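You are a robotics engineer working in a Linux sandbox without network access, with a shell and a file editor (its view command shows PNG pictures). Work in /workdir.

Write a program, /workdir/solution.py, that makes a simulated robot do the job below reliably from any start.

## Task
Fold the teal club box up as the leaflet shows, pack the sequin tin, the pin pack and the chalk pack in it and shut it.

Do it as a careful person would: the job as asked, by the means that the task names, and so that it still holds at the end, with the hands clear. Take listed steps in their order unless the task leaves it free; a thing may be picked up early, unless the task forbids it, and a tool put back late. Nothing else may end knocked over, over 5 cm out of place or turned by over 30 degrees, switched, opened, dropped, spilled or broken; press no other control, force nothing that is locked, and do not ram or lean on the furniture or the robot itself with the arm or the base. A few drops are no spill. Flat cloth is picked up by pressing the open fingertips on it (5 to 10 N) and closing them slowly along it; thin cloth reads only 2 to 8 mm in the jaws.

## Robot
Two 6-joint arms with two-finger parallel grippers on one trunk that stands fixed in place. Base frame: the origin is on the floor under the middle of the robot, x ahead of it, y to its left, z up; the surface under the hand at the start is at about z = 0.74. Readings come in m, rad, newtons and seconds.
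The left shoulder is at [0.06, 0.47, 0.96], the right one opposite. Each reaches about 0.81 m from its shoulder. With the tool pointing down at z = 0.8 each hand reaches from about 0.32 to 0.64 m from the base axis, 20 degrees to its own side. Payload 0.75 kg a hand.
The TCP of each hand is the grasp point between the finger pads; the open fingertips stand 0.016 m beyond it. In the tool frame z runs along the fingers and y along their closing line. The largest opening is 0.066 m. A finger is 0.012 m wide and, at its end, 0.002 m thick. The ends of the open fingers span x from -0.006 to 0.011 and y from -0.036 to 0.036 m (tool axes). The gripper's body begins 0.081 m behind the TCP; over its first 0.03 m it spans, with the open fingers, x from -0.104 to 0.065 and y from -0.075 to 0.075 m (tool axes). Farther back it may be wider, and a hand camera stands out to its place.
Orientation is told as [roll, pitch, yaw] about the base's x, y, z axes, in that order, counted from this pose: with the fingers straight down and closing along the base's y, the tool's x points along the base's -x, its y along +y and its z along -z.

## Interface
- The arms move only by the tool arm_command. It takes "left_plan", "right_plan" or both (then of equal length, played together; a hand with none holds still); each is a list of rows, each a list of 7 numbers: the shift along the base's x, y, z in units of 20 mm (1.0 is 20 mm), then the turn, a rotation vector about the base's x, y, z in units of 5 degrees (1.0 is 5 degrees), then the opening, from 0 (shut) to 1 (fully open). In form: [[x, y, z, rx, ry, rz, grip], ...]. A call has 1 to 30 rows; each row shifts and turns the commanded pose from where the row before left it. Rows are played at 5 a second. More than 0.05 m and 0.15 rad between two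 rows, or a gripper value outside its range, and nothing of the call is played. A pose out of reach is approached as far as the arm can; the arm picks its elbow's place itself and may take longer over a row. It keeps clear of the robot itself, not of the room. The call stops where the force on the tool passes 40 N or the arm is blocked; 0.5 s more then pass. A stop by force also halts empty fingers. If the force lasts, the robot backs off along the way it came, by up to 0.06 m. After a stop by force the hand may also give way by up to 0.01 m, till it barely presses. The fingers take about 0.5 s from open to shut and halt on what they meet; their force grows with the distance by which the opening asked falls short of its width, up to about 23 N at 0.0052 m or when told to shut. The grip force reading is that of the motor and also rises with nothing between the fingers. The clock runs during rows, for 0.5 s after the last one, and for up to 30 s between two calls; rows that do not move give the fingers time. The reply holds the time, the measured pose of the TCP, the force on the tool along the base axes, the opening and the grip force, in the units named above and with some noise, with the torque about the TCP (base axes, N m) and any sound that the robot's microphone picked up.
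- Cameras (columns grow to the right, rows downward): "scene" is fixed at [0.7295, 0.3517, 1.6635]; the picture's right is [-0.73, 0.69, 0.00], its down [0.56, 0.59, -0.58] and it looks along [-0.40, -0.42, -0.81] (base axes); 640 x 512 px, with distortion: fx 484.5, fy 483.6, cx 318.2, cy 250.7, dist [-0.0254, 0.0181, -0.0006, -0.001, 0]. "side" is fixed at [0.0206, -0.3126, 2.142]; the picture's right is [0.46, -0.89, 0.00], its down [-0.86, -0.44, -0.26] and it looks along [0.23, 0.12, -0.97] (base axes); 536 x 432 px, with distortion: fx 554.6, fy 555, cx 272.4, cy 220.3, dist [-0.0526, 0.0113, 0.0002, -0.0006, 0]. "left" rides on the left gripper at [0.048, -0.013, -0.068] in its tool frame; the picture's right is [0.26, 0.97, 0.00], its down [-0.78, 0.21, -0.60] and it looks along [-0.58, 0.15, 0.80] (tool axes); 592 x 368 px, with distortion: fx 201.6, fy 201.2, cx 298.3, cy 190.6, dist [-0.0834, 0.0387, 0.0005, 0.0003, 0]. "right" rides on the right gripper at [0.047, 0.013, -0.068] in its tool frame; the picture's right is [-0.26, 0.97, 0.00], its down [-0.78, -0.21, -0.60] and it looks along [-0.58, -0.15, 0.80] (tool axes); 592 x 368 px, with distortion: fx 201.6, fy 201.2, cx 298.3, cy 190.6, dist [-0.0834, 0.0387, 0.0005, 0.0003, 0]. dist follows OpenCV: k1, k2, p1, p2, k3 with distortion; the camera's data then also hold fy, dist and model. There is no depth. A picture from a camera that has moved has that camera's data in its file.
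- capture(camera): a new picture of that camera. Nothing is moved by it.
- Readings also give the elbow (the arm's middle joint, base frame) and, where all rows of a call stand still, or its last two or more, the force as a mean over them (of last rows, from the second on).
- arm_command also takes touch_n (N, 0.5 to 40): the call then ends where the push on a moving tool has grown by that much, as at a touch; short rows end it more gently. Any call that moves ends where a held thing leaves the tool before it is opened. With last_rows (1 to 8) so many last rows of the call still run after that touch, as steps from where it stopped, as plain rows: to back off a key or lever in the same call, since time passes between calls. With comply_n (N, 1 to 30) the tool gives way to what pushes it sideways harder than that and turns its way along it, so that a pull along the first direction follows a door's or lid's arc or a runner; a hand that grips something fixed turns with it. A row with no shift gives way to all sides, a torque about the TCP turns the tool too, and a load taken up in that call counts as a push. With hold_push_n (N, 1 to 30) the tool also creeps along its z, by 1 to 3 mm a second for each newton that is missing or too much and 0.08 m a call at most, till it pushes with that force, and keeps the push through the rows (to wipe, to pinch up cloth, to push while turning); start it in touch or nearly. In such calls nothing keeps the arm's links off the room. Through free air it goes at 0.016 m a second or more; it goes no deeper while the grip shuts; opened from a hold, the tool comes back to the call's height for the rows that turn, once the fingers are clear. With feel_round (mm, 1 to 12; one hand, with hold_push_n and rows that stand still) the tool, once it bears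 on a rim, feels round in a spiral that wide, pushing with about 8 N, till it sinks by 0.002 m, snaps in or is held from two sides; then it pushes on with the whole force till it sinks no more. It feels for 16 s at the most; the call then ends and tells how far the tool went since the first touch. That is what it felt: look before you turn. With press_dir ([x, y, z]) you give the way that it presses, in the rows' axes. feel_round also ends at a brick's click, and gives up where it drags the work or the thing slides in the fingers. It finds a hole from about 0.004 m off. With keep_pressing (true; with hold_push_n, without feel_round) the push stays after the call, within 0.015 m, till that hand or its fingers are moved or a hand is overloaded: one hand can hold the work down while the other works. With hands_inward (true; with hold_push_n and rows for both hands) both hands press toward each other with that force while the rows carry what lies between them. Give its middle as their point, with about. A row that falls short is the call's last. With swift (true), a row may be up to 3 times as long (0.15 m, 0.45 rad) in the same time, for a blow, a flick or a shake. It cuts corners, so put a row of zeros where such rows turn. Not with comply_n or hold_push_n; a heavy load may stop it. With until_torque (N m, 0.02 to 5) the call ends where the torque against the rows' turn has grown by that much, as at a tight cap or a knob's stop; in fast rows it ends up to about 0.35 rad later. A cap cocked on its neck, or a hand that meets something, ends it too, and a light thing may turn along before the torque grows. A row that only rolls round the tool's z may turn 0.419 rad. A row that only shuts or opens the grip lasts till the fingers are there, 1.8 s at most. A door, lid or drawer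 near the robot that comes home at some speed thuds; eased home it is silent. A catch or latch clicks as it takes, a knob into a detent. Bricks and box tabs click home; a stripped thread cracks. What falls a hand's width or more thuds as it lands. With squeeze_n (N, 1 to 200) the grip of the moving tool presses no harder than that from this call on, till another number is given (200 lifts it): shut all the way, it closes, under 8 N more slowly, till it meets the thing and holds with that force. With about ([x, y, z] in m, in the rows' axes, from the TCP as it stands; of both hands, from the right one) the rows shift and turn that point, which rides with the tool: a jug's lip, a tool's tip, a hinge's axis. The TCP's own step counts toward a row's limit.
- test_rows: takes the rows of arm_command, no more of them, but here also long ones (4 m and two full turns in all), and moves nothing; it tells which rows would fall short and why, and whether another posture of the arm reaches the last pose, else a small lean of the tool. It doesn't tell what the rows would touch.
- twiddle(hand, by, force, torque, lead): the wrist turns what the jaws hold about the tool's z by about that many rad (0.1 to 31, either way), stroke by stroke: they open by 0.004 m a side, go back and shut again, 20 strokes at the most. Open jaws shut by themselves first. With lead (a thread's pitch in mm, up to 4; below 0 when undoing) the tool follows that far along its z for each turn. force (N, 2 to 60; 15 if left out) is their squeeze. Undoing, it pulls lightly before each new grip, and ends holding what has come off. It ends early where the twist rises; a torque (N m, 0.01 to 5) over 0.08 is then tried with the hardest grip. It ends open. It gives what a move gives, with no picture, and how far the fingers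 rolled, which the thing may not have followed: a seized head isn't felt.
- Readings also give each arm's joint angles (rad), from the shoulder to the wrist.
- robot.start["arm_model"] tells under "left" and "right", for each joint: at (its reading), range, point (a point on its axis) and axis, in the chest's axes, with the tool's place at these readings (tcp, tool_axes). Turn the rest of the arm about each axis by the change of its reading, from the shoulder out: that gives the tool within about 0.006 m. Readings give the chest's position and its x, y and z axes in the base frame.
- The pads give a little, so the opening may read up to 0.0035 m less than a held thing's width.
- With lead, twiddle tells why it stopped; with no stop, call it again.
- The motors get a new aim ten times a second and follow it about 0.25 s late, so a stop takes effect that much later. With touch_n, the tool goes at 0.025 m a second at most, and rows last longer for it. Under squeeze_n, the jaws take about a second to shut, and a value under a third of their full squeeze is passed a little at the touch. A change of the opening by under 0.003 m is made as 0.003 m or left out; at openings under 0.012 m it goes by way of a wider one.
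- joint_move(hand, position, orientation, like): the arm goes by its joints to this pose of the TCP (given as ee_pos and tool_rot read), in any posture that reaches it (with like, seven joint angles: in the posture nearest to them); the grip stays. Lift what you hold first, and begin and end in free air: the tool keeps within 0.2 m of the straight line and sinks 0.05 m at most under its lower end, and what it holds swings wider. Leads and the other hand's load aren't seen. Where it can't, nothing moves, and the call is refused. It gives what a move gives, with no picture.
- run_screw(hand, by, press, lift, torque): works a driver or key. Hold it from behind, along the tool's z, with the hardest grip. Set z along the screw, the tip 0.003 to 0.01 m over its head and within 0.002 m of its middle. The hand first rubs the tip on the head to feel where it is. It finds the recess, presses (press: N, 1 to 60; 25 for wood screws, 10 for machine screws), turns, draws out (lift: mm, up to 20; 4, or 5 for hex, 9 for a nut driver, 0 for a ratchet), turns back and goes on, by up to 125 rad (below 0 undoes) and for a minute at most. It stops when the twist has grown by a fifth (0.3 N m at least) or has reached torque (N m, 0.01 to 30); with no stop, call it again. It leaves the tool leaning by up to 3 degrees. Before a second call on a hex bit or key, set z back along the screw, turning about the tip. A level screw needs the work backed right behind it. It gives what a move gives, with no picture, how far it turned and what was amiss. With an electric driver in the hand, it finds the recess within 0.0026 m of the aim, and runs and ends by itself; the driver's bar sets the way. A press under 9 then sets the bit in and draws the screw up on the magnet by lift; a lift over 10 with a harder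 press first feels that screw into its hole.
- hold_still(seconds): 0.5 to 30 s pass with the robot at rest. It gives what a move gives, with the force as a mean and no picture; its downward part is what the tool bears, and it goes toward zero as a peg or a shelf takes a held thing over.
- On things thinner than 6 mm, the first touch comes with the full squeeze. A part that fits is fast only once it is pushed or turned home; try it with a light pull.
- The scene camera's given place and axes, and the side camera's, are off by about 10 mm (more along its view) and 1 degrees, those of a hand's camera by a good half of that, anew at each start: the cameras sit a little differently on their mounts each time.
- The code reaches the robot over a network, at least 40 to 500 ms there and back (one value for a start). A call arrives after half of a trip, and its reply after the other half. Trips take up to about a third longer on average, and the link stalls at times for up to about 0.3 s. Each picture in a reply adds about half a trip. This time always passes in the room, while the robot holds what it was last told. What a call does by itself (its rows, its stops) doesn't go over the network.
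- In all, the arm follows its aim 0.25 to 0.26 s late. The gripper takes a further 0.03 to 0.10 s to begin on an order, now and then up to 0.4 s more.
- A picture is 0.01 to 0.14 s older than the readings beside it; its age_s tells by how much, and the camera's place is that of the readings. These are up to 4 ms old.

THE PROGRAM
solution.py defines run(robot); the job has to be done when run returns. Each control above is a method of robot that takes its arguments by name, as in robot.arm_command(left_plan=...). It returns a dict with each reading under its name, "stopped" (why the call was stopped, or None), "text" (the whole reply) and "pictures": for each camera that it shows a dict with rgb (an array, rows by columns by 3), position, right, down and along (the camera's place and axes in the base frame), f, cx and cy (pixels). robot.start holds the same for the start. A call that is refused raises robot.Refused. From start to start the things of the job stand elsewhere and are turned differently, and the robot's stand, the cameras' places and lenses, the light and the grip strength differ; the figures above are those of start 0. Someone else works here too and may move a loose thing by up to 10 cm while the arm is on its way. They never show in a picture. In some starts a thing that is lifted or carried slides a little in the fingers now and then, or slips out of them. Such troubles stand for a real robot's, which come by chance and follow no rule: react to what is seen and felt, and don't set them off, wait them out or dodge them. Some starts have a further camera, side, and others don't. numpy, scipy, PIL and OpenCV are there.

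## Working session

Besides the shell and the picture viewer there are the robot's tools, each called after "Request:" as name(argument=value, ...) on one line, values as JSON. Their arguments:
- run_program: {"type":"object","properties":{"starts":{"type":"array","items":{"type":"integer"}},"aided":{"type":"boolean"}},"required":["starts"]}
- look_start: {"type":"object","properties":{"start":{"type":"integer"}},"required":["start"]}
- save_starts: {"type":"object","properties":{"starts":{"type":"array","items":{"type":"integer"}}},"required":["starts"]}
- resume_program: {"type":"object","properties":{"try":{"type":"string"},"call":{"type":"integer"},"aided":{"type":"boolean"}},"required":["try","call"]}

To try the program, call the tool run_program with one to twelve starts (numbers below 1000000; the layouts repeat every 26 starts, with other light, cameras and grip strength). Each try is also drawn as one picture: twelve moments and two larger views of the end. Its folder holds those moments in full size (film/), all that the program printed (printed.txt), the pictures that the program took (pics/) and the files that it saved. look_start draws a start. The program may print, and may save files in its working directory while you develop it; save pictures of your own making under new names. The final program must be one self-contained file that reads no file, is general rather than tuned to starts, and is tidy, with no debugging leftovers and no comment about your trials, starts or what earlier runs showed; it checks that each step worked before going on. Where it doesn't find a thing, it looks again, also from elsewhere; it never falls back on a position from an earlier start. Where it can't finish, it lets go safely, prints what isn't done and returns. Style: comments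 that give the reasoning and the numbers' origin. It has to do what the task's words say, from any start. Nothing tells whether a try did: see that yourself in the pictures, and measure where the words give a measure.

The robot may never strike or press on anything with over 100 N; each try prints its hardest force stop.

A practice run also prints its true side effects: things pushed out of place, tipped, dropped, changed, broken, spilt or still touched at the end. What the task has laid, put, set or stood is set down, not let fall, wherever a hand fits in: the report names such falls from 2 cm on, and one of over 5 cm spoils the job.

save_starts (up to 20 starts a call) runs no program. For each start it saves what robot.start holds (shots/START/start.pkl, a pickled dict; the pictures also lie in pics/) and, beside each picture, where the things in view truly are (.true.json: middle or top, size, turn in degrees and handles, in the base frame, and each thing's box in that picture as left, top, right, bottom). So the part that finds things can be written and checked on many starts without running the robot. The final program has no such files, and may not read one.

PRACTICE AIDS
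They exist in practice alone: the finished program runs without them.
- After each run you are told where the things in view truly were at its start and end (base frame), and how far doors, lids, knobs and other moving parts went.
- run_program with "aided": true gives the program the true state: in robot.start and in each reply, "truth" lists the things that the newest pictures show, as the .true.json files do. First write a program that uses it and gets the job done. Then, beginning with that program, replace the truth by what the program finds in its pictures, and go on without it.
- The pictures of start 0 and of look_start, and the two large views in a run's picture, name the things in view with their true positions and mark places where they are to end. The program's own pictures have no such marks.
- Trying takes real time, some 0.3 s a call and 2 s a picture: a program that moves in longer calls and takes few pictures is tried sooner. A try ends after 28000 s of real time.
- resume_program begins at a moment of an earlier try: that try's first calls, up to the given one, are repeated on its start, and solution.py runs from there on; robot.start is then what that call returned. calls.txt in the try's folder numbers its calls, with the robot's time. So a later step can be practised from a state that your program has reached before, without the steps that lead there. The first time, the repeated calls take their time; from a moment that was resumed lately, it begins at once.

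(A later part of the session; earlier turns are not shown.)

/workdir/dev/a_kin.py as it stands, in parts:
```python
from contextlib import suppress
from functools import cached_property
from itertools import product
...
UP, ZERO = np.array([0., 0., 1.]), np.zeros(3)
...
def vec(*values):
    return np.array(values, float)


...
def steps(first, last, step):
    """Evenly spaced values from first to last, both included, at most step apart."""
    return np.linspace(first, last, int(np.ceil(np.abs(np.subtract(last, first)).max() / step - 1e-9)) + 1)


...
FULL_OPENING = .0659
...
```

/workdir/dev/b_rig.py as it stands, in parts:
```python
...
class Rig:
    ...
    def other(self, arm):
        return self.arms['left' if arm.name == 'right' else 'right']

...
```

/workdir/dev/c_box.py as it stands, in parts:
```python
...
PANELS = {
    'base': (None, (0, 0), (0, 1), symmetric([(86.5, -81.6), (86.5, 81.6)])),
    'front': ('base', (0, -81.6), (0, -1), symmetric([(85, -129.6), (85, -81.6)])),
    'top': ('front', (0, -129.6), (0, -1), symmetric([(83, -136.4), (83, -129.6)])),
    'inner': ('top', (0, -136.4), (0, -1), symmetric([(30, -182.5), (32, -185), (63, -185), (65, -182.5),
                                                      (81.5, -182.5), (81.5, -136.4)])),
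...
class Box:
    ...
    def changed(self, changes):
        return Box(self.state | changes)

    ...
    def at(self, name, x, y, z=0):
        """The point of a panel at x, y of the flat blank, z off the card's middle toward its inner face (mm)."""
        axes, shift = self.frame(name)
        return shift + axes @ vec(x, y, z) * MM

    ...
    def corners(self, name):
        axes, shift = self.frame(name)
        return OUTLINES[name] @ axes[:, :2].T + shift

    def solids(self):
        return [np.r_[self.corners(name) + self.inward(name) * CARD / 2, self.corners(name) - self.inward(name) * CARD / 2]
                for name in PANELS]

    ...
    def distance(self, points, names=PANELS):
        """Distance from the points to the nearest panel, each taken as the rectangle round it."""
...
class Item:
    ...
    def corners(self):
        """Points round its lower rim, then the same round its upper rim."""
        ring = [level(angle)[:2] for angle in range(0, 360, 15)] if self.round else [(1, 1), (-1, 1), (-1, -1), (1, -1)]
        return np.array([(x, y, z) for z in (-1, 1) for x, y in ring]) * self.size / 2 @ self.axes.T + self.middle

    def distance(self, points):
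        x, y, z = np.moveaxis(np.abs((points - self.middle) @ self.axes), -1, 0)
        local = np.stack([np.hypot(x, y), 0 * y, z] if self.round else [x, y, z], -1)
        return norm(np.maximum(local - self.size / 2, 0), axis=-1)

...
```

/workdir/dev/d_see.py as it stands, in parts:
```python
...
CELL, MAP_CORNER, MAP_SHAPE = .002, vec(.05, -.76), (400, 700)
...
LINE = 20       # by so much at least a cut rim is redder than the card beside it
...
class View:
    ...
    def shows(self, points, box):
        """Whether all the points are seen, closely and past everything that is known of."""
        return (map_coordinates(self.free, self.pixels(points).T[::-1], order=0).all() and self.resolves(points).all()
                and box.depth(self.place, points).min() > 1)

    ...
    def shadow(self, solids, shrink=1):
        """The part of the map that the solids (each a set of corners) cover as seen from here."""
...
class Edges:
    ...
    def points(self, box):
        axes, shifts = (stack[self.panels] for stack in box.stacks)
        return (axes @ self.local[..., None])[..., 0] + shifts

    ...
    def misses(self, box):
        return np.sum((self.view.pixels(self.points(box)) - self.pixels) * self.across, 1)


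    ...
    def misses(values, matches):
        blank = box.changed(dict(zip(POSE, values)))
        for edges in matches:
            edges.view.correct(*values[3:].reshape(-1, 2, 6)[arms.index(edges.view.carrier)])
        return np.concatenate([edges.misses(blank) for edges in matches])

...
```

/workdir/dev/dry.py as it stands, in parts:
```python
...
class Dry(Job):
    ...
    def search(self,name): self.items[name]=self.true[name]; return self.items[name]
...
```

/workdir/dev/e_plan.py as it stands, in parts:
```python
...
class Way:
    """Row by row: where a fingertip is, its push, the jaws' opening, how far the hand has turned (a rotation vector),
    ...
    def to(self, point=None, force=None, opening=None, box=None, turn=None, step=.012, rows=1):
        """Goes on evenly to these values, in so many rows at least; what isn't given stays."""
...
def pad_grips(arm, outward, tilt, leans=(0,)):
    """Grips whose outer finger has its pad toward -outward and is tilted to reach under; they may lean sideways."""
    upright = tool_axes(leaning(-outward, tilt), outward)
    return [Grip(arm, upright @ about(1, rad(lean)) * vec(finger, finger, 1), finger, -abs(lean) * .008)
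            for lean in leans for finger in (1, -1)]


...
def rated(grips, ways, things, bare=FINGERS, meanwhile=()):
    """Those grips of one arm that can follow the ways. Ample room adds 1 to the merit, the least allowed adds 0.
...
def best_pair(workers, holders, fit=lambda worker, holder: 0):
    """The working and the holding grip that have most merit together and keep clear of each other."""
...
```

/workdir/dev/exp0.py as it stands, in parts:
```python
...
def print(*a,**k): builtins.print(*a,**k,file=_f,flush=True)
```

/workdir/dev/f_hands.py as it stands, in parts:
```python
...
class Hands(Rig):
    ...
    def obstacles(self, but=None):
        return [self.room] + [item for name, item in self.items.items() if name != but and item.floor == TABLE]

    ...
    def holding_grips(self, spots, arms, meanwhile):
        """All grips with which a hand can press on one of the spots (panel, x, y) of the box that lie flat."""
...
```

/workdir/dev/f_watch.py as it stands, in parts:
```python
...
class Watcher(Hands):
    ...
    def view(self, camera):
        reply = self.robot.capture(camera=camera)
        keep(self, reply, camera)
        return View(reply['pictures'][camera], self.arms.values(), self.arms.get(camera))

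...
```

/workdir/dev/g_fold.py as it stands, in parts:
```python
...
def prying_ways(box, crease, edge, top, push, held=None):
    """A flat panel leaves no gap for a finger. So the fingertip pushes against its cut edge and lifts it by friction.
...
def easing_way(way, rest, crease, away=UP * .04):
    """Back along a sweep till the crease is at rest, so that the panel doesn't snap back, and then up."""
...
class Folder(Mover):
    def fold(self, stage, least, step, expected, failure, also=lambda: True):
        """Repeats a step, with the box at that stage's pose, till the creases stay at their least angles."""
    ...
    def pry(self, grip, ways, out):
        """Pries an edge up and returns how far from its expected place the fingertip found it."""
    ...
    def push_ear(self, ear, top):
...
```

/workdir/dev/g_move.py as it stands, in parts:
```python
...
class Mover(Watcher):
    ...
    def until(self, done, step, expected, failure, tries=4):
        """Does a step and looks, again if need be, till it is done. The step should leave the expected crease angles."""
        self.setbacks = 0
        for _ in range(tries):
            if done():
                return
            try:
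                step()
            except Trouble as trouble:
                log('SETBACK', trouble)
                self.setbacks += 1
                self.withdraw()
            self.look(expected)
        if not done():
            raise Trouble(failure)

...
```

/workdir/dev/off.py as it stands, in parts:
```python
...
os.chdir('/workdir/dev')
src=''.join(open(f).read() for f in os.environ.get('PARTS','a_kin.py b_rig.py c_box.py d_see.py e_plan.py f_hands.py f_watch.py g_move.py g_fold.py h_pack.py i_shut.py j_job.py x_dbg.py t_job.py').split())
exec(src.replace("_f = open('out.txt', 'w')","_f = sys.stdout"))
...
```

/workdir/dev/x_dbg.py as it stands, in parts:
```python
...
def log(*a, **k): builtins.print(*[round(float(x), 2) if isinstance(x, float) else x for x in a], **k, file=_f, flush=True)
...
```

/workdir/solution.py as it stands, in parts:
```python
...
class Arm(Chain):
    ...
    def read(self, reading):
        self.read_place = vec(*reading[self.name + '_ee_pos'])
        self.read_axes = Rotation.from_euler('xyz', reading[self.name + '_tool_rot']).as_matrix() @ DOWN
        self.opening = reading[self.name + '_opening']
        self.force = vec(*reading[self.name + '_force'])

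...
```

```bash
cd /workdir/dev; cat h_pack.py i_shut.py j_job.py x_dbg.py t_job.py t_all.py dg.sh
```

```text
# ---------------------------------------------------------------- packing

SQUEEZE = 9     # N; light cartons are spoilt by a hard grip
# Where the things go in the box (mm), long sides along x. This leaves room for the fingers, the wings and the flap.
PLACES = {'sequin tin': (-38, 22), 'pin pack': (33, 26), 'chalk pack': (0, -28)}


class Packer(Folder):

    def item_grips(self, arm, item, lean, yaws, opening):
        """Grips across an item's width, leaning along its length, with the fingertips 5 mm over its floor."""
        foot = vec(*item.pose[:2], item.floor + .005)
        way = Way(self.box, foot + UP * .08, opening).to(foot + UP * .02).to(foot, step=.005)
        grips = [Grip(arm, tool_axes(leaning(level(yaw), lean), level(yaw + 90)), 0, -abs(lean) * .012) for yaw in yaws]
        return rated(grips, [way], self.obstacles(item.name))

    def carrying_grips(self, item, goals):
        """The best grips, if any, to take an item and to set it down, and at which of the goals. The lean is the same in both."""
        choices, width = [], item.size[1]
        self.room.free_spots.append(item.pose[:2])
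        yaws = item.pose[2] + np.arange(0, 360, 20 if item.round and item.floor == TABLE else 180)
        for arm, lean in product(self.arms.values(), range(-40, 41, 10)):
            picks = (item.floor == TABLE and self.item_grips(arm, item, lean, yaws, FULL_OPENING)
                     or self.item_grips(arm, item, lean, yaws, width + .01))
            for goal in goals if picks else ():
                places = self.item_grips(arm, goal, lean, goal.pose[2] + vec(0, 180), width + .008)
                choices += [(pick, place, goal) for pick, place in product(picks, places)]
        return max(choices, key=lambda choice: choice[0].merit + choice[1].merit, default=None)

    def carry(self, name, goals):
        """Takes an item to one of the goals. It is looked at once more from just above, as it may have been moved."""
        self.let_go()
        for _ in range(6):
            item = self.search(name)
            choice = self.carrying_grips(item, goals)
            if not choice:
                raise Trouble(f'no hand can take the {name} to its place')
            pick, place, goal = choice
            arm, width = pick.arm, item.size[1]
            self.approach(pick)
            self.settle(arm)
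            del self.items[name]
            self.notice([self.view(arm.name)])
            if name in self.items and item.offset(self.items[name]) < .003:
                break
        else:
            raise Trouble(f'the {name} is not where it was seen')
        if self.follow(pick, pick.ways[0])[2] > .005:
            raise Trouble(f'the fingers do not get round the {name}')
        self.jaws(arm, 0, squeeze_n=SQUEEZE)
        self.jaws(arm, 0)
        say(self, 'grip %s %.1f %.1f' % (name, arm.opening * 1e3, self.reply[arm.name + '_finger_force']), pick)
        del self.items[name]
        if abs(arm.opening - width) > .006:
            raise Trouble(f'the {name} is not gripped across its width')
        here, axes = arm.pose(arm.q)
        arm.load = (item.corners() - here) @ axes
        try:
            self.follow(pick, Way(self.box, pick.ways[0].points[-1], width).by(UP * .02, step=.005).by(UP * .06))
            self.view(arm.name)  # DEBUG
            self.set_down(place, goal)
        except Trouble:
            if arm.load is not None and arm.opening > width - .008:
                self.set_down(pick, item, True)
            raise

    def set_down(self, grip, goal, anyhow=False):
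        arm, width, (top, *_, foot) = grip.arm, goal.size[1], grip.ways[0].points
        if norm(arm.tip() - top) > .02:
            if anyhow:
                self.go(arm, arm.postures(vec(*arm.tip()[:2], max(arm.tip()[2], top[2])), arm.pose(arm.q)[1], 0), width)
            if arm_gap(self.other(arm).balls(self.other(arm).q, FULL_OPENING), grip.swept) < .05:
                self.park(self.other(arm))
            self.go(arm, arm.postures(top, grip.axes, 0), width)
        self.settle(arm)
        if arm.opening < width - .008:
            raise Trouble(f'the {goal.name} slipped out of the fingers')
        if goal.floor > TABLE and not anyhow:
            self.confirm(arm)
        down = Way(self.box, top, width).to(foot + UP * .02).to(foot, step=.004).to(force=-UP * 3, rows=2).to(rows=2)
        miss = self.follow(grip, down)
        say(self, 'down', grip)
        if miss[2] > .009 and not anyhow:
            raise Trouble(f'the {goal.name} does not reach the floor')
        arm.load = None
        self.jaws(arm, width + .008)
        self.follow(grip, Way(self.box, grip.tip(), width + .008).to(foot + UP * .025, step=.006).to(top))
        self.jaws(arm, FULL_OPENING, squeeze_n=ANY_SQUEEZE)
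        self.notice([self.view(arm.name)])

    def set_aside(self, name, wanted, boxes):
        """Puts an item on bare table near the wanted place and clear of the boxes."""
        item, others = self.search(name), self.obstacles(name)
        spots = np.array(list(product(steps(.36, .58, .01), steps(-.62, .62, .01), [TABLE])))
        gaps = [box.distance(spots) - .07 for box in boxes] + [other.distance(spots) - .065 for other in others]
        spots = spots[(np.min(gaps, axis=0) > 0) & self.bare(spots, item)]
        if not len(spots):
            raise Trouble(f'there is no room for the {name}')
        spots = spots[np.argsort(norm(spots - wanted, axis=1))[:21:10]]
        self.carry(name, [Item(name, (*spot[:2], yaw)) for spot in spots for yaw in (0, 30, -30)])

    def clear_table(self):
        """Finds the items and takes them out of the way of the flat blank and of the hands that work round it."""
        for name in SIZES:
            self.search(name)
        poses = [self.stage_pose(stage) for stage in ('sides', 'front', 'lid')]
        boxes = [self.box.changed(dict(zip(POSE, pose))) for pose in poses[:2]] + self.underway(poses[0])[::2]
        for name in SIZES:
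            def clear():
                corners = self.search(name).corners()
                return min(box.distance(corners).min() - (.028 if box in boxes[:2] else .014) for box in boxes) > 0
            self.until(clear, lambda: self.set_aside(name, self.items[name].middle, boxes), {}, f'the {name} is in the way')

    def place_of(self, name):
        x, y = PLACES[name]
        return Item(name, (*self.box.at('base', x if self.lid_left else -x, y)[:2], self.box.pose[2]), TABLE + CARD)

    def packed(self, name, leeway):
        """Whether an item lies in the box, that near to its place and with room round it for the wings and the flap."""
        item = self.search(name)
        x, y, _ = ((item.corners() - self.box.middle) @ self.box.axes).T / MM
        return (np.abs(x).max() < 77 and -65 < y.min() and y.max() < 76 and item.floor > TABLE
                and item.offset(self.place_of(name)) < leeway)

    def make_handy(self, item):
        """Takes an item to a spot from which a hand can carry it into the box. If someone has put it where the fingers
        can't get at it, then its neighbour is taken away first, or else the box is moved off for the while."""
        box, side = self.box, np.sign(item.pose[1] - self.box.pose[1])
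        handy = vec(.42, .36 * side, TABLE)
        if item.floor == TABLE and not self.carrying_grips(item, [item]):
            neighbours = [other for other in self.obstacles(item.name)[1:] if other.distance(item.corners()).min() < .03
                          and self.carrying_grips(other, [other])]
            if neighbours:
                self.set_aside(neighbours[0].name, handy, [box])
            else:
                self.bring(box.pose - vec(0, .13 * side, 0))
        self.set_aside(item.name, handy, [box, self.box])
        self.bring(box.pose, 2)

    def pack(self, name, leeway):
        def step():
            self.bring(self.stage_pose('shut'), 1 if self.setbacks else 2)
            if not self.carrying_grips(self.search(name), [self.place_of(name)]):
                self.make_handy(self.items[name])
            self.carry(name, [self.place_of(name)])
        self.until(lambda: self.packed(name, leeway), step, {}, f'the {name} is not in the box', 5)


# ---------------------------------------------------------------- shutting

HALF_SHUT = 155     # degrees of the back wall's and the lid's creases together; the flap is then just over the front wall
SHUT = {'back': 89, 'lid': 93, 'flap': 86}


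def lid_turn(box):
    return box.state['back'] + box.state['lid']


def closing_way(box):
    """The shut fingers push on the lid's outer face. The back wall turns first, till the back ears stop it; the push
    moves toward the hinge meanwhile, so that the wall is upright before the wings come down past those ears."""
    first, out, way = min(lid_turn(box), HALF_SHUT - 6), box.axes[:, 1], None
    for total in steps(first, HALF_SHUT, 3):
        back = np.interp(total, [first, max(118, first + 5)], [box.state['back'], 91])
        bent = box.changed({'back': back, 'lid': total - min(back, 90)})
        point = bent.at('lid', 0, 284 - np.interp(total, [22, 38, 50, 80, 118, 160], [12, 28, 30, 45, 85, 90]), -3.5)
        if not way:
            way = Way(box, point + out * .05 + UP * np.interp(total, [90, 150], [.01, .05])).to(point + out * .01, step=.01)
        way.to(point, crease_force(bent, 'back' if back < 90 else 'lid', point), box=bent,
               turn=box.axes[:, 0] * rad(np.interp(total, [110, 180], [0, 5])))
    return way


def stopping_grips(arm, box, wall, things):
    """Grips whose open fingertips stand just off the front or the back wall, so that the box cannot slide that way."""
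    sign, height = (1, 42) if wall == 'back' else (-1, 32)
    out, spot = box.axes[:, 1] * sign, box.at('base', 0, 85 * sign, height)
    way = Way(box, spot + out * .03 + UP * .06, FULL_OPENING).to(spot + out * .015).to(spot + out * .0045, step=.003).to(rows=2)
    return rated([Grip(arm, tool_axes(leaning(-out, tilt), box.axes[:, 0] * way_round), 0, -abs(tilt - 40) * .01)
                  for tilt in (20, 30, 40, 50) for way_round in (1, -1)], [way], things)


def tucking_ways(box):
    """The jaws straddle the lid's front corner, one fingertip on the lid and the leading one 28 mm down the flap.
    They take the lid over, push the flap in past upright, and lower it inside the front wall."""
    out, span = box.axes[:, 1], .052

    def straddling(gape, flap, back):
        bent = box.changed({'back': back, 'lid': 180 - back - gape, 'flap': flap})
        point = bent.at('flap', 0, 310.5, -1.5)
        tilt = deg(np.arcsin((point - bent.at('lid', 0, 282.5, -1.5)) @ bent.inward('lid') / span)) - gape
        return bent, point, box.axes[:, 0] * rad(tilt - 15)

    gape, flap, back = 180 - lid_turn(box), box.state['flap'], box.state['back']
    bent, point, turn = straddling(gape, flap, back)
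    point = point + bent.away('lid') * .006
    take = Way(box, point - out * .02 + UP * .06, span, turn=turn).to(point + UP * .012).to(point, step=.004)
    bent, point, turn = straddling(gape - 4, flap, back)
    take.to(point + bent.away('lid') * .004, -UP * 1.5, turn=turn, step=.004).to(rows=2)
    push = take.onward()
    for angles in np.linspace((gape - 4, flap, back), (20, 112, 87), 10):
        bent, point, turn = straddling(*angles)
        push.to(point, out * np.interp(angles[1] - flap, [0, 25], [1, 3]) - UP * 1.5, box=bent, turn=turn)
    lower = push.to(rows=2).onward()
    for gape in steps(20, 11.5, 1.5):
        bent, point, turn = straddling(gape, 112 - (20 - gape) * .7, 87)
        lower.to(point, (out - UP) * 2.5, box=bent, turn=turn)
    return [take, push, lower]


def pressing_way(box, grip):
    """For the fingertip on the lid, after the tuck: the hand turns about it, which lifts the other one out of the box,
    and it presses the lid home."""
    last = grip.ways[-1]
    point = grip.arm.point(grip.path(last).q[-1], pad(-grip.finger, last.openings[-1]))
    way = Way(box, point, last.openings[-1], -UP * 2.5, last.turns[-1]).to(turn=box.axes[:, 0] * rad(-23), opening=.062, rows=8)
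    way.to(vec(*point[:2], TABLE + .051), -UP * 6, step=.003).to(force=-UP * 13, rows=3).to(rows=3)
    return way.by(UP * .003, force=ZERO, rows=3).by(UP * .02, step=.004).by(UP * .06)


class Shutter(Packer):

    def set_stop(self, grip):
        self.approach(grip)
        self.follow(grip, grip.ways[0])
        self.holds[grip.arm] = None
        say(self, 'stop', grip)

    def close_lid(self):
        box, out, things = self.box, self.box.axes[:, 1], self.obstacles()
        sweep = closing_way(box)
        tuck = best(rated(pad_grips(self.front_hand, -out, 15), tucking_ways(sweep.boxes[-1])[:1], things), 'the flap')
        pushers = rated([Grip(self.lid_hand, tool_axes(leaning(-out, 50), box.axes[:, 0]) @ about(2, rad(roll)))
                         for roll in range(0, 360, 90)], [sweep], things)
        for grip in pushers:
            grip.merit += crowding(arm_gap(grip.swept[-1], tuck.swept))
        pusher, stop = best_pair(pushers, stopping_grips(self.front_hand, box, 'front', things))
        self.set_stop(stop)
        self.approach(pusher)
        self.confirm(pusher.arm)
        for piece in sweep.pieces(12):
            self.follow(pusher, piece)
            say(self, 'sweep', pusher, ['back', 'lid', 'flap'])
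            if norm(pusher.arm.force) > 18:
                raise Trouble('the lid jams')
        self.holds[pusher.arm], self.box = None, sweep.boxes[-1]
        self.follow(stop, stop.ways[0].onward().by(UP * .01 - out * .04).by(UP * .05 - out * .03))
        self.look({'back': 90, 'lid': 64, 'flap': box.state['flap']}, [stop.arm] * 2)

        box, out = self.box, self.box.axes[:, 1]
        if lid_turn(box) < HALF_SHUT - 14:
            raise Trouble('the lid has not come over')
        take, push, lower = ways = tucking_ways(box)
        tuck = best(rated(pad_grips(self.front_hand, -out, 15), ways, things), 'the flap')
        self.approach(tuck)
        self.follow(tuck, take)
        say(self, 'take', tuck)
        self.holds[tuck.arm] = None
        self.follow(pusher, sweep.onward().by((UP + out) * .02, force=ZERO).by(out * .07 + UP * .02))
        stop = best(stopping_grips(self.lid_hand, box, 'back', things), 'the back wall')
        self.set_stop(stop)
        for way in push, lower:
            self.follow(tuck, way)
            say(self, 'tuck', tuck)
        self.follow(Grip(tuck.arm, tuck.axes, -tuck.finger), pressing_way(box, tuck))
        self.follow(stop, stop.ways[0].onward().by(out * .03).by(UP * .06))
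        self.holds.clear()
        self.box = box.changed(SHUT)

    def press_lid(self):
        spot = self.box.at('lid', 0, 265, -1.5)
        way = Way(self.box, spot + UP * .06).to(spot + UP * .005).to(vec(*spot[:2], TABLE + .051), -UP * 6, step=.003)
        way.to(force=-UP * 16, rows=3).to(rows=3).by(UP * .003, force=ZERO, rows=3).by(UP * .06)
        grip = best([grip for arm in self.arms.values() for grip in rated(tip_grips(arm, spot, TILTS), [way], [])], 'the lid')
        self.approach(grip)
        self.confirm(grip.arm)
        self.follow(grip, way)

    def shut(self):
        def step():
            if lid_turn(self.box) > 167:
                return self.press_lid()
            if lid_turn(self.box) < 25:
                self.fold_back()
            self.bring(self.stage_pose('shut'))
            self.close_lid()
        self.until(lambda: lid_turn(self.box) > 176.5, step, SHUT, 'the lid does not stay shut', 5)


# ---------------------------------------------------------------- the job

class Job(Shutter):

    def fold_box(self):
        """The leaflet's steps. The wings and the flap are creased before the back wall is raised, since only a lid that
        lies on the table can be held while they are."""
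        sides = ('right', 'left') if self.lid_left else ('left', 'right')
        for side in sides:
            self.fold_side(side)
        mark(self, 'sides')
        for end, side in product(('back', 'front'), sides):
            self.fold_ear(f'{side} {end} ear')
        mark(self, 'ears')
        self.fold_front()
        mark(self, 'front')
        for side in sides:
            self.fold_ear(f'{side} back ear')
        self.fold_flap()
        for side in sides:
            self.fold_wing(side)
        mark(self, 'wings')
        self.fold_back()
        mark(self, 'back')

    def pack_all(self):
        """Packs the items in the task's order, each within 20 mm of its place if that can be done, so as to leave room
        for the next. A second round makes sure that they all lie inside."""
        for name in SIZES:
            with suppress(Trouble):
                self.pack(name, .02)
        for name in SIZES:
            self.pack(name, np.inf)

    def finish(self):
        """Takes the hands away, and makes sure that the lid stays shut by itself."""
        self.park()
        self.take(self.robot.hold_still(seconds=8))
        self.look(SHUT)
        self.shut()
        self.park()


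def run(robot):
    job = Job(robot)
    work = [('finding the box', job.survey), ('making room for the box', job.clear_table), ('folding the box', job.fold_box),
            ('packing it', job.pack_all), ('shutting it', job.shut), ('checking that it stays shut', job.finish)]
    for number, (_, step) in enumerate(work):
        try:
            step()
        except Trouble as trouble:
            print(f'Gave up: {trouble}. Not done: {", ".join(name for name, _ in work[number:])}.')
            job.withdraw()
            with suppress(Trouble):
                job.park()
            return
    print('The box is folded, packed and shut.')
import builtins, pickle, time, os, sys
_f = open('out.txt', 'w')
np.set_printoptions(precision=1, suppress=True, linewidth=220)
def log(*a, **k): builtins.print(*[round(float(x), 2) if isinstance(x, float) else x for x in a], **k, file=_f, flush=True)
def odd(r): return [l[:200] for l in r['text'].split('\n') if not l.startswith(('stops so', 'left_', 'right_', 'chest', 'time', 'left joints', 'right joints'))] or ''
NAMES = {n: n for n in PANELS if n != 'base'} | {'front': 'front wall', 'top': 'wall top', 'inner': 'inner wall', 'back': 'back wall', 'flap': 'lid flap', 'left wing': 'left lid wing', 'right wing': 'right lid wing'}
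TRUTH = {}
def truth(r):
    TRUTH.update({t['name'].replace('teal club box ', ''): t for t in r.get('truth') or []}); return TRUTH
def true_box(r):
    T = truth(r)
    if 'teal club box' not in T: return None
    b = T['teal club box']; now = {t['name'].replace('teal club box ', '') for t in r.get('truth') or []}
    st = {n: T[m]['now'] for n, m in NAMES.items() if m in T} | {'x': b['centre'][0], 'y': b['centre'][1], 'yaw': b['yaw']}
    use = [n for n in NAMES if NAMES[n] in now and PANELS[n][0] == 'base']
    if use:
        def res(x):
            B = Box(st | dict(zip(('x', 'y', 'yaw'), x)))
            return np.concatenate([(B.at(n, *PANELS[n][1]) - T[NAMES[n]]['pivot'])[:2] for n in use] + [x[:2] - b['centre'][:2], [(x[2] - b['yaw']) * .001]])
        st |= dict(zip(('x', 'y', 'yaw'), least_squares(res, [st['x'], st['y'], st['yaw']], x_scale=[.001, .001, 1]).x))
    return Box(st)
def say(rig, tag, arm, names=(), last=[None]):
    finger = getattr(arm, 'finger', 0); arm = getattr(arm, 'arm', arm)
    T = truth(rig.reply); B = true_box(rig.reply) or rig.box; g = arm.goal; tip = pad(finger, g.opening[-1]); loc = lambda p: (p - B.middle) @ B.axes * 1000 + [0, 0, 1.5]
    c = lambda v: ' '.join('%.1f' % x for x in v); now = vec(B.state['x'] * 1000, B.state['y'] * 1000, B.state['yaw'], T.get('teal club box', {}).get('tilt', 0))
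    moved = last[0] is None or np.abs(now - last[0]).max() > 1.4
    if moved: last[0] = now
    log(tag, '%.0fs' % rig.reply['time_s'], arm.name[0], 'tip', c(loc(arm.tip(finger))), '| miss', c(loc(arm.point(arm.q, pad(finger, arm.opening))) - loc(arm.point(g.q[-1], tip))), '| F', ' '.join('%.0f' % x for x in arm.force @ B.axes), '|', c([B.state[n] for n in names]), *(['| box', c(now)] if moved else []), *odd(rig.reply))
class Counted:
    def __init__(self, robot, n=0): self._r, self.n, self.start, self.Refused = robot, n, robot.start, robot.Refused
    def __getattr__(self, k):
        f = getattr(self._r, k)
        def call(**a): self.n += 1; return f(**a)
        return call
class _P(pickle.Pickler):
    def persistent_id(self, o):
        if isinstance(o, type) and globals().get(o.__name__) is o and o.__module__ == __name__: return o.__name__
        if isinstance(o, Counted): return 'robot'
class _U(pickle.Unpickler):
    def persistent_load(self, k): return self.robot if k == 'robot' else globals()[k]
def mark(job, name):
    reply, job.reply = job.reply, None
    with open(name + '.ckpt', 'wb') as f: _P(f).dump((job.robot.n, TRUTH, job))
    job.reply = reply; log('=== mark', name, 'call', job.robot.n, '%.0fs' % reply['time_s'])
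def restore(robot, run, name):
    u = _U(open('/workdir/runs/%s/%s.ckpt' % (run, name), 'rb')); u.robot = Counted(robot); u.robot.n, T, job = u.load(); TRUTH.update(T); job.take(robot.start); return job
SHOWN = []
def keep(job, reply, camera):
    truth(reply); SHOWN.extend(reply.get('truth') or []); p = dict(reply['pictures'][camera]); p['rgb'] = cv2.imencode('.png', p['rgb'])[1]
    with open('views.pkl', 'ab') as f: pickle.dump(dict(kind='view', camera=camera, n=getattr(job.robot, 'n', 0), t=job.reply['time_s'], picture=p, truth=reply.get('truth'), arms={n: dict(vars(a)) | {'goal': None} for n, a in job.arms.items()}, box=job.box and job.box.state, items={n: (i.pose, i.floor) for n, i in job.items.items()}), f)
def short(k): return ''.join(w[0] for w in k.split()) if ' ' in k else k
def stopped(rig):
    if rig.reply['stopped'] or 'out of reach' in rig.reply['text']: log('STOP call', rig.robot.n, (rig.reply['stopped'] or str(odd(rig.reply)))[:130])
def looked(job, box, share, expected, last={}):
    T = {t['name'].replace('teal club box ', ''): t for t in SHOWN}; B = true_box({'truth': list(SHOWN)}) if 'teal club box' in T else None; SHOWN.clear()
    tr = {n: T[m]['now'] for n, m in NAMES.items() if m in T}
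    log('box c%d %.0fs q%.0f' % (job.robot.n, job.reply['time_s'], share * 100), '%.0f %.0f %.1f' % (*box.pose[:2] * 1e3, box.pose[2]), *(['(%.0f %.0f %.1f)' % tuple(B.change_to(box.pose) * [1e3, 1e3, 1])] if B else []),
        ' '.join('%s %.0f' % (short(k), box.state[k]) + ('/%.0f' % tr[k] if abs(tr.get(k, box.state[k]) - box.state[k]) > 3 else '') for k in PANELS if k in expected or abs(last.get(k, 0) - box.state[k]) > 5 or abs(tr.get(k, box.state[k]) - box.state[k]) > 6))
    last.update(box.state)
    with open('views.pkl', 'ab') as f: pickle.dump(dict(kind='look', before=job.box.state, expected=expected, true=(B or box).state | tr, found=box.state), f)
def noticed(job, item, fit, last={}):
    t = TRUTH.get(item.name)
    if item.name not in last or last[item.name].offset(item) > .005: log('item', item.name[:3], '%.0f' % (fit * 100), item.pose * [1e3, 1e3, 1], *([(item.pose - [*t['centre'][:2], t['yaw']]) * [1e3, 1e3, 1], t['tilt']] if t else []))
    last[item.name] = item
def resume(robot, run, name, changes={}, look=True):
    job = restore(robot, run, name); job.holds.clear(); B = true_box(robot.start)
    for arm in job.arms.values(): arm.aim, arm.aim_doubt, arm.goal, arm.trim = (arm.read_place, arm.read_axes), vec(1, 1), Path(arm.q, arm.opening), np.zeros(6)
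    job.box = job.box.changed(changes)
    if look: job.look()
    return job
def queued():
    lines = open('/workdir/dev/queue.txt').read().split('\n'); open('/workdir/dev/queue.txt', 'w').write('\n'.join(lines[1:])); log('Q', lines[0]); return eval(lines[0])
def whole(job, first=0, last=9):
    parts=[lambda:(job.survey(),[log(a.name,deg(a.zero),a.mount[:3]*1e3,deg(a.mount[3:])) for a in job.arms.values()],mark(job,'surveyed')),
           lambda:(job.clear_table(),mark(job,'cleared')),job.fold_box,lambda:(job.pack_all(),mark(job,'packed')),job.shut,job.finish]
    for part in parts[first:last]: part()
    log('DONE cpu',time.process_time(),'wall',time.time()-T0)
T0=time.time()
def run(robot):
    try: main(robot)
    except Trouble as e: log('TROUBLE', e)
    except Exception:
        import traceback; log(traceback.format_exc())
def main(robot): truth(robot.start); whole(Job(Counted(robot)))
#!/bin/sh
# digest: dg.sh RUN
for d in /workdir/runs/$1_start*; do echo "## ${d##*_}: $(grep -c '^box' $d/out.txt) looks, $(grep '^===' $d/out.txt | tail -1)"; grep -h "^STOP\|^SETBACK\|^TROUBLE\|^DONE\|Error\|^REFUSED\|^lost\|^pinched\|^grip" $d/out.txt | cut -c1-${2:-100} | sed 's/ tip .*//; s/The call was stopped//' | uniq -c | awk '{$1=($1>1?$1"x":""); printf "%s;", $0} END{print ""}'; done
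```

```bash
cd /workdir/dev; cat dry.py; cat > fin.py <<'E'
"""Builds the clean solution.py from the parts."""
import re, subprocess, sys
parts = 'a_kin b_rig c_box d_see e_plan f_hands f_watch g_move g_fold h_pack i_shut j_job'.split()
text = ''.join(open(f'/workdir/dev/{p}.py').read() for p in parts)
debug = re.compile(r'^\s*\[?(log|say|keep|mark|looked|noticed|stopped)\(|# DEBUG')
out = '\n'.join(l for l in text.split('\n') if not debug.search(l))
open(sys.argv[1] if len(sys.argv) > 1 else '/workdir/solution.py', 'w').write(out)
E
python3 fin.py /tmp/s.py; python3 -m py_compile /tmp/s.py; python3 -m pyflakes /tmp/s.py; wc /tmp/s.py; awk 'length>130' /tmp/s.py; nproc
```

```text
exec(open('/workdir/dev/off.py').read())
import json,glob
def say(*a,**k): pass
def mark(job,name): log('===',name,'cpu',time.process_time(),'rows',job.nrows)
class Dry(Job):
    nrows=0
    def put(self,arm,q,o): arm.read_place,arm.read_axes=arm.pose(q); arm.opening=o; arm.force=ZERO
    def play(self,paths,**o):
        for a,p in paths.items(): a.rows(p); self.put(a,p.q[-1],p.opening[-1])
        self.nrows+=max(map(len,paths.values()))+4; return True
    def jaws(self,arm,opening,**o):
        if 'squeeze_n' in o and not opening: self.w=min(self.items.values(),key=lambda i:norm(i.middle-arm.tip())).size[1]
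        arm.opening=opening or getattr(self,'w',0); arm.goal=Path(arm.goal.q,opening); self.nrows+=6
    def take(self,r): pass
    def follow(self,grip,way,shift=ZERO):
        m=Job.follow(self,grip,way,shift)
        if getattr(self,'pinching',0): grip.arm.opening=3*CARD
        return m
    def pinch_front(self,ways):
        self.pinching=1
        try: return Job.pinch_front(self,ways)
        finally: self.pinching=0
    def press_front(self,top,clicks): Job.press_front(self,top,clicks); self.clicks+=2
    def view(self,c): self.nrows+=5
    def face(self,arm,points,*a):
        p=Job.face(self,arm,points,*a)
        if os.environ.get('V'): log('view',arm.name,(p-self.box.middle)*1e3,arm.read_axes[:,2]*10,arm.read_axes[:,0]*10)
        return p
    def look(self,expected={},arms=None):
        arms = arms or sorted(self.arms.values(), key=lambda arm: norm(arm.tip() - self.box.middle)); self.let_go(*arms); P=[]
        self.box=self.box.changed(expected)
        for a in arms: P.append(self.face(a,np.concatenate([self.box.corners(n) for n in PANELS]),P))
        log('box',self.box.pose*[1e3,1e3,1],expected)
    def confirm(self,arm): pass
    def notice(self,views): self.items.update(self.true)
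    def set_down(self,grip,goal,anyhow=False): self.true[goal.name]=goal; log('place',grip.arm.name,goal.name,goal.pose*[1e3,1e3,1]); Job.set_down(self,grip,goal,anyhow)
    def search(self,name): self.items[name]=self.true[name]; return self.items[name]
    def bare(self,spots,item): return spots[:,1]<.365
def dry(n):
    f=Fake(n); f.hold_still=lambda **k:None; job=Dry(f); job.reply=dict(f.start)
    T={t['name']:t for g in glob.glob('/workdir/shots/%d/pics/*.true.json'%n) for t in json.load(open(g))['things']}
    b=T['teal club box']; job.box=Box(dict(x=b['centre'][0],y=b['centre'][1],yaw=b['yaw'])); job.items={k:Item(k,(*T[k]['centre'][:2],T[k]['yaw'])) for k in SIZES if k in T}
    job.true=dict(job.items)
    if len(job.items)<3: log('missing',n,set(SIZES)-set(job.items))
    job.park(); return job
if __name__=='__main__':
    for n in map(int,sys.argv[1:]):
        log('START',n); job=dry(n)
        try: job.clear_table(); mark(job,'cleared'); job.fold_box(); job.pack_all(); mark(job,'packed'); job.shut(); mark(job,'shut')
        except (Trouble,KeyError) as e: log('TROUBLE',repr(e))
  2162  14687 115599 /tmp/s.py
    good = [edges.view.carrier for edges in matches if np.sum(np.abs(misses(values, [edges])) < 1) > max(40, len(edges.sought) * .5)]
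        total += cv2.mean(view.flat_evidence * view.shadow(box.solids()))[0] * np.prod(MAP_SHAPE) + 12 * np.sum(np.minimum(lines / LINE / 2, 1) - .4)
            points, views = np.concatenate([box.changed(expected).corners(name) for name in [*PANELS, *['base', *expected] * 3]]), []
            elif known and any(view.shows(known.middle + UP * .01 + (known.corners() - known.middle) * vec(1, 1, 0), self.box) for view in views):
        worker, holder = best_pair(workers, self.holding_grips(spots, {self.other(grip.arm) for grip in workers}, meanwhile[::2]), fit)
    rest, uprights = box.state['top'] + box.state['inner'], [box.changed({'front': a}) for a in steps(box.state['front'] - 8, 88, 5)]
            way = Way(box, point + out * .05 + UP * .05, FULL_OPENING).to(point + out * (.012 + .5 * (rim - point)[2]) + UP * .003)
        shift = self.pry(worker, prying_ways(box, pried, edge_of[worker], 40, push, holder.ways[0].points[-1]), out) if flat else ZERO
            first, last = (self.box.changed({wall: angle}).at(wall, sign * 124, y, -1.5) for angle in (self.box.state[wall] - 15, 93))
        self.fold('front', {ear: least}, lambda: self.push_ear(ear, top), {ear: rest, PANELS[ear][0]: 75}, f'the {ear} does not stay in')
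            workers += rated(pad_grips(self.lid_hand, out, 35), [sweep, easing_way(sweep, 50, 'back', out * .06)], self.obstacles())
2
python3.13: No module named pyflakes
```

View /workdir/start0/pics/000_scene.png

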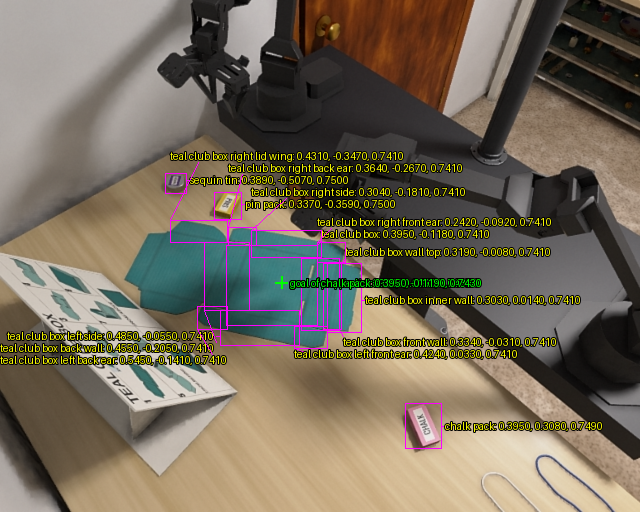

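```bash
cd /workdir/dev; python3 - <<'E'
def sub(f, *pairs):
    t = open(f).read()
    for a, b in pairs:
        assert t.count(a) == 1, (f, a, t.count(a))
        t = t.replace(a, b)
    open(f, 'w').write(t)

sub('a_kin.py', ('from contextlib import suppress\n', '''"""Folds the teal club box from its flat blank, packs the three things in it and shuts it.

The arms are soft and their readings are some degrees off, so the program first calibrates them and their cameras on
the blank's outline. From then on it keeps a model of the box (its pose and the angle of each crease), plans every
stroke on that model, and matches the model to new pictures afterwards; a step that has not worked is done again.
Card springs back by about two fifths of a fold, so each panel is bent that much further than it is to stand. One hand
works while the other one holds the box to the table.

Lengths are in m, except those on the blank, which are in mm. Crease angles are in degrees from flat.
"""
from contextlib import suppress
'''))
sub('d_see.py',
 ("    good = [edges.view.carrier for edges in matches if np.sum(np.abs(misses(values, [edges])) < 1) > max(40, len(edges.sought) * .5)]\n",
  "    good = [edges.view.carrier for edges in matches\n            if np.sum(np.abs(misses(values, [edges])) < 1) > max(40, len(edges.sought) * .5)]\n"),
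 ("        total += cv2.mean(view.flat_evidence * view.shadow(box.solids()))[0] * np.prod(MAP_SHAPE) + 12 * np.sum(np.minimum(lines / LINE / 2, 1) - .4)\n",
  "        total += cv2.mean(view.flat_evidence * view.shadow(box.solids()))[0] * np.prod(MAP_SHAPE)\n        total += 12 * np.sum(np.minimum(lines / LINE / 2, 1) - .4)\n"))
sub('f_watch.py',
 ("            points, views = np.concatenate([box.changed(expected).corners(name) for name in [*PANELS, *['base', *expected] * 3]]), []\n",
  "            points = np.concatenate([box.changed(expected).corners(name) for name in [*PANELS, *['base', *expected] * 3]])\n            views = []\n"),
 ("            elif known and any(view.shows(known.middle + UP * .01 + (known.corners() - known.middle) * vec(1, 1, 0), self.box) for view in views):\n",
  "            elif known and any(view.shows(known.top_rim(), self.box) for view in views):\n"))
sub('c_box.py', ("    def distance(self, points):\n        x, y, z = np.moveaxis(np.abs((points - self.middle)",
  "    def top_rim(self):\n        return np.split(self.corners(), 2)[1]\n\n    def distance(self, points):\n        x, y, z = np.moveaxis(np.abs((points - self.middle)"))
sub('g_move.py',
 ("        worker, holder = best_pair(workers, self.holding_grips(spots, {self.other(grip.arm) for grip in workers}, meanwhile[::2]), fit)\n",
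  "        holders = self.holding_grips(spots, {self.other(grip.arm) for grip in workers}, meanwhile[::2])\n        worker, holder = best_pair(workers, holders, fit)\n"),
 ("                log('SETBACK', trouble)\n", "                log('SETBACK', trouble)\n                print(f'Looking again, since {trouble}.')\n"))
sub('g_fold.py',
 ("    rest, uprights = box.state['top'] + box.state['inner'], [box.changed({'front': a}) for a in steps(box.state['front'] - 8, 88, 5)]\n",
  "    rest = box.state['top'] + box.state['inner']\n    uprights = [box.changed({'front': angle}) for angle in steps(box.state['front'] - 8, 88, 5)]\n"),
 ("            way = Way(box, point + out * .05 + UP * .05, FULL_OPENING).to(point + out * (.012 + .5 * (rim - point)[2]) + UP * .003)\n",
  "            way = Way(box, point + out * .05 + UP * .05, FULL_OPENING)\n            way.to(point + out * (.012 + .5 * (rim - point)[2]) + UP * .003)\n"),
 ("        shift = self.pry(worker, prying_ways(box, pried, edge_of[worker], 40, push, holder.ways[0].points[-1]), out) if flat else ZERO\n",
  "        shift = ZERO\n        if flat:\n            shift = self.pry(worker, prying_ways(box, pried, edge_of[worker], 40, push, holder.ways[0].points[-1]), out)\n"),
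 ("            first, last = (self.box.changed({wall: angle}).at(wall, sign * 124, y, -1.5) for angle in (self.box.state[wall] - 15, 93))\n",
  "            first, last = (self.box.changed({wall: angle}).at(wall, sign * 124, y, -1.5)\n                           for angle in (self.box.state[wall] - 15, 93))\n"),
 ("        self.fold('front', {ear: least}, lambda: self.push_ear(ear, top), {ear: rest, PANELS[ear][0]: 75}, f'the {ear} does not stay in')\n",
  "        self.fold('front', {ear: least}, lambda: self.push_ear(ear, top), {ear: rest, PANELS[ear][0]: 75},\n                  f'the {ear} does not stay in')\n"),
 ("            workers += rated(pad_grips(self.lid_hand, out, 35), [sweep, easing_way(sweep, 50, 'back', out * .06)], self.obstacles())\n",
  "            ways = [sweep, easing_way(sweep, 50, 'back', out * .06)]\n            workers += rated(pad_grips(self.lid_hand, out, 35), ways, self.obstacles())\n"))
sub('j_job.py',
 ("        except Trouble as trouble:\n            print(f'Gave up", "        except Exception as trouble:    # whatever has gone wrong, no hand may be left pressing on the box\n            print(f'Gave up"))
E
cat > lint.py <<'E'
import ast, builtins, re, sys
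src = open(sys.argv[1]).read(); tree = ast.parse(src)
words = re.findall(r'[A-Za-z_]\w*', src)
from collections import Counter
c = Counter()
for n in ast.walk(tree):
    if isinstance(n, ast.Name) and isinstance(n.ctx, ast.Load): c[n.id] += 1
    if isinstance(n, ast.Attribute) and isinstance(n.ctx, ast.Load): c[n.attr] += 1
defined = set(dir(builtins))
for n in ast.walk(tree):
    names = []
    if isinstance(n, (ast.FunctionDef, ast.ClassDef)): names = [n.name]
    elif isinstance(n, ast.Name) and isinstance(n.ctx, ast.Store): names = [n.id]
    elif isinstance(n, ast.Attribute) and isinstance(n.ctx, ast.Store): names = [n.attr]
    elif isinstance(n, ast.arg): names = [n.arg]
    elif isinstance(n, ast.alias): names = [n.asname or n.name]
    elif isinstance(n, ast.ExceptHandler) and n.name: names = [n.name]
    for k in names:
        defined.add(k)
        if not c[k] and not k.startswith('_'): print('unused', k, n.lineno)
for n in ast.walk(tree):
    if isinstance(n, ast.Name) and n.id not in defined: print('undefined', n.id, n.lineno)
    if isinstance(n, ast.FunctionDef):
        loads = {m.id for m in ast.walk(n) if isinstance(m, ast.Name) and isinstance(m.ctx, ast.Load)}
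        for m in ast.walk(n):
            k = m.id if isinstance(m, ast.Name) and isinstance(m.ctx, ast.Store) else m.arg if isinstance(m, ast.arg) else None
            if k and k not in loads and k not in ('_', 'self'): print('unused local', k, m.lineno)
E
python3 fin.py /tmp/s.py; python3 lint.py /tmp/s.py; (timeout 500 python3 dry.py 0 2>&1 | grep -i "START\|===\|TROUBLE\|Error\|tight" | tr '\n' ';' &  timeout 500 python3 dry.py 7 2>&1 | grep -i "START\|===\|TROUBLE\|Error\|tight" | tr '\n' ';'; wait); cat off.py | head -20
```

```text
unused run 2174
unused least_squares 18
START 7;=== cleared cpu 0.96 rows 182;=== sides cpu 6.33 rows 801;=== ears cpu 9.34 rows 1571;=== front cpu 11.96 rows 2300;=== wings cpu 19.59 rows 3091;=== back cpu 20.7 rows 3252;=== packed cpu 21.77 rows 3914;=== shut cpu 22.06 rows 4325;START 0;=== cleared cpu 1.03 rows 192;=== sides cpu 6.4 rows 834;=== ears cpu 9.41 rows 1638;=== front cpu 12.05 rows 2395;=== wings cpu 20.12 rows 3163;=== back cpu 21.23 rows 3321;=== packed cpu 22.31 rows 3999;=== shut cpu 22.58 rows 4378;import os,sys,pickle
os.chdir('/workdir/dev')
src=''.join(open(f).read() for f in os.environ.get('PARTS','a_kin.py b_rig.py c_box.py d_see.py e_plan.py f_hands.py f_watch.py g_move.py g_fold.py h_pack.py i_shut.py j_job.py x_dbg.py t_job.py').split())
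exec(src.replace("_f = open('out.txt', 'w')","_f = sys.stdout"))
class Fake:
    Refused=Exception
    def __init__(s,n=23): s.start=pickle.load(open('/workdir/shots/%d/start.pkl'%n,'rb'))
def load(run,name):
    u = _U(open('/workdir/runs/%s/%s.ckpt' % (run, name), 'rb')); u.robot = Counted(Fake()); u.robot.n, T, job = u.load(); TRUTH.update(T); return job
def desc(g):
    z=g.axes[:,2]; p=g.ways[0].points[-1]; q=g.path(g.ways[0]).q[-1]; away=deg(np.arctan2(*(p-g.arm.shoulder)[1::-1]))
    return '%s tilt %.0f head %.0f up_tool %s merit %.2f q %s'%(g.arm.name,deg(np.arccos(-z[2])),deg(np.arctan2(z[1],z[0]))-away,np.round(g.axes[2],2).tolist(),g.merit,deg(q))
def why(g,ways,bare=FINGERS):
    arm=g.arm
    for i,way in enumerate(ways):
        for box,point,opening,force,turn in way.samples():
            q=arm.postures(point,spin(turn)@g.axes,opening,g.finger); b=arm.balls(q,opening); d=np.where(bare,1,box.distance(b)-BALL_RADII); r=bench_gap(b)
            print(i,(point-box.middle)@box.axes*1000,'q',deg(q),'room %.2f'%joint_room(q),'box %.0f@%d'%(d.min()*1e3,d.argmin()),'room %.0f@%d'%(r.min()*1e3,r.argmin()))
```

```bash
cd /workdir/dev; sed -i '/^from scipy.optimize import least_squares$/d' a_kin.py; sed -i '1a from scipy.optimize import least_squares' x_dbg.py; python3 fin.py; python3 lint.py ../solution.py; python3 -m py_compile ../solution.py; cp ../solution.py old/final_081.py
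```

```text
unused run 2173
```

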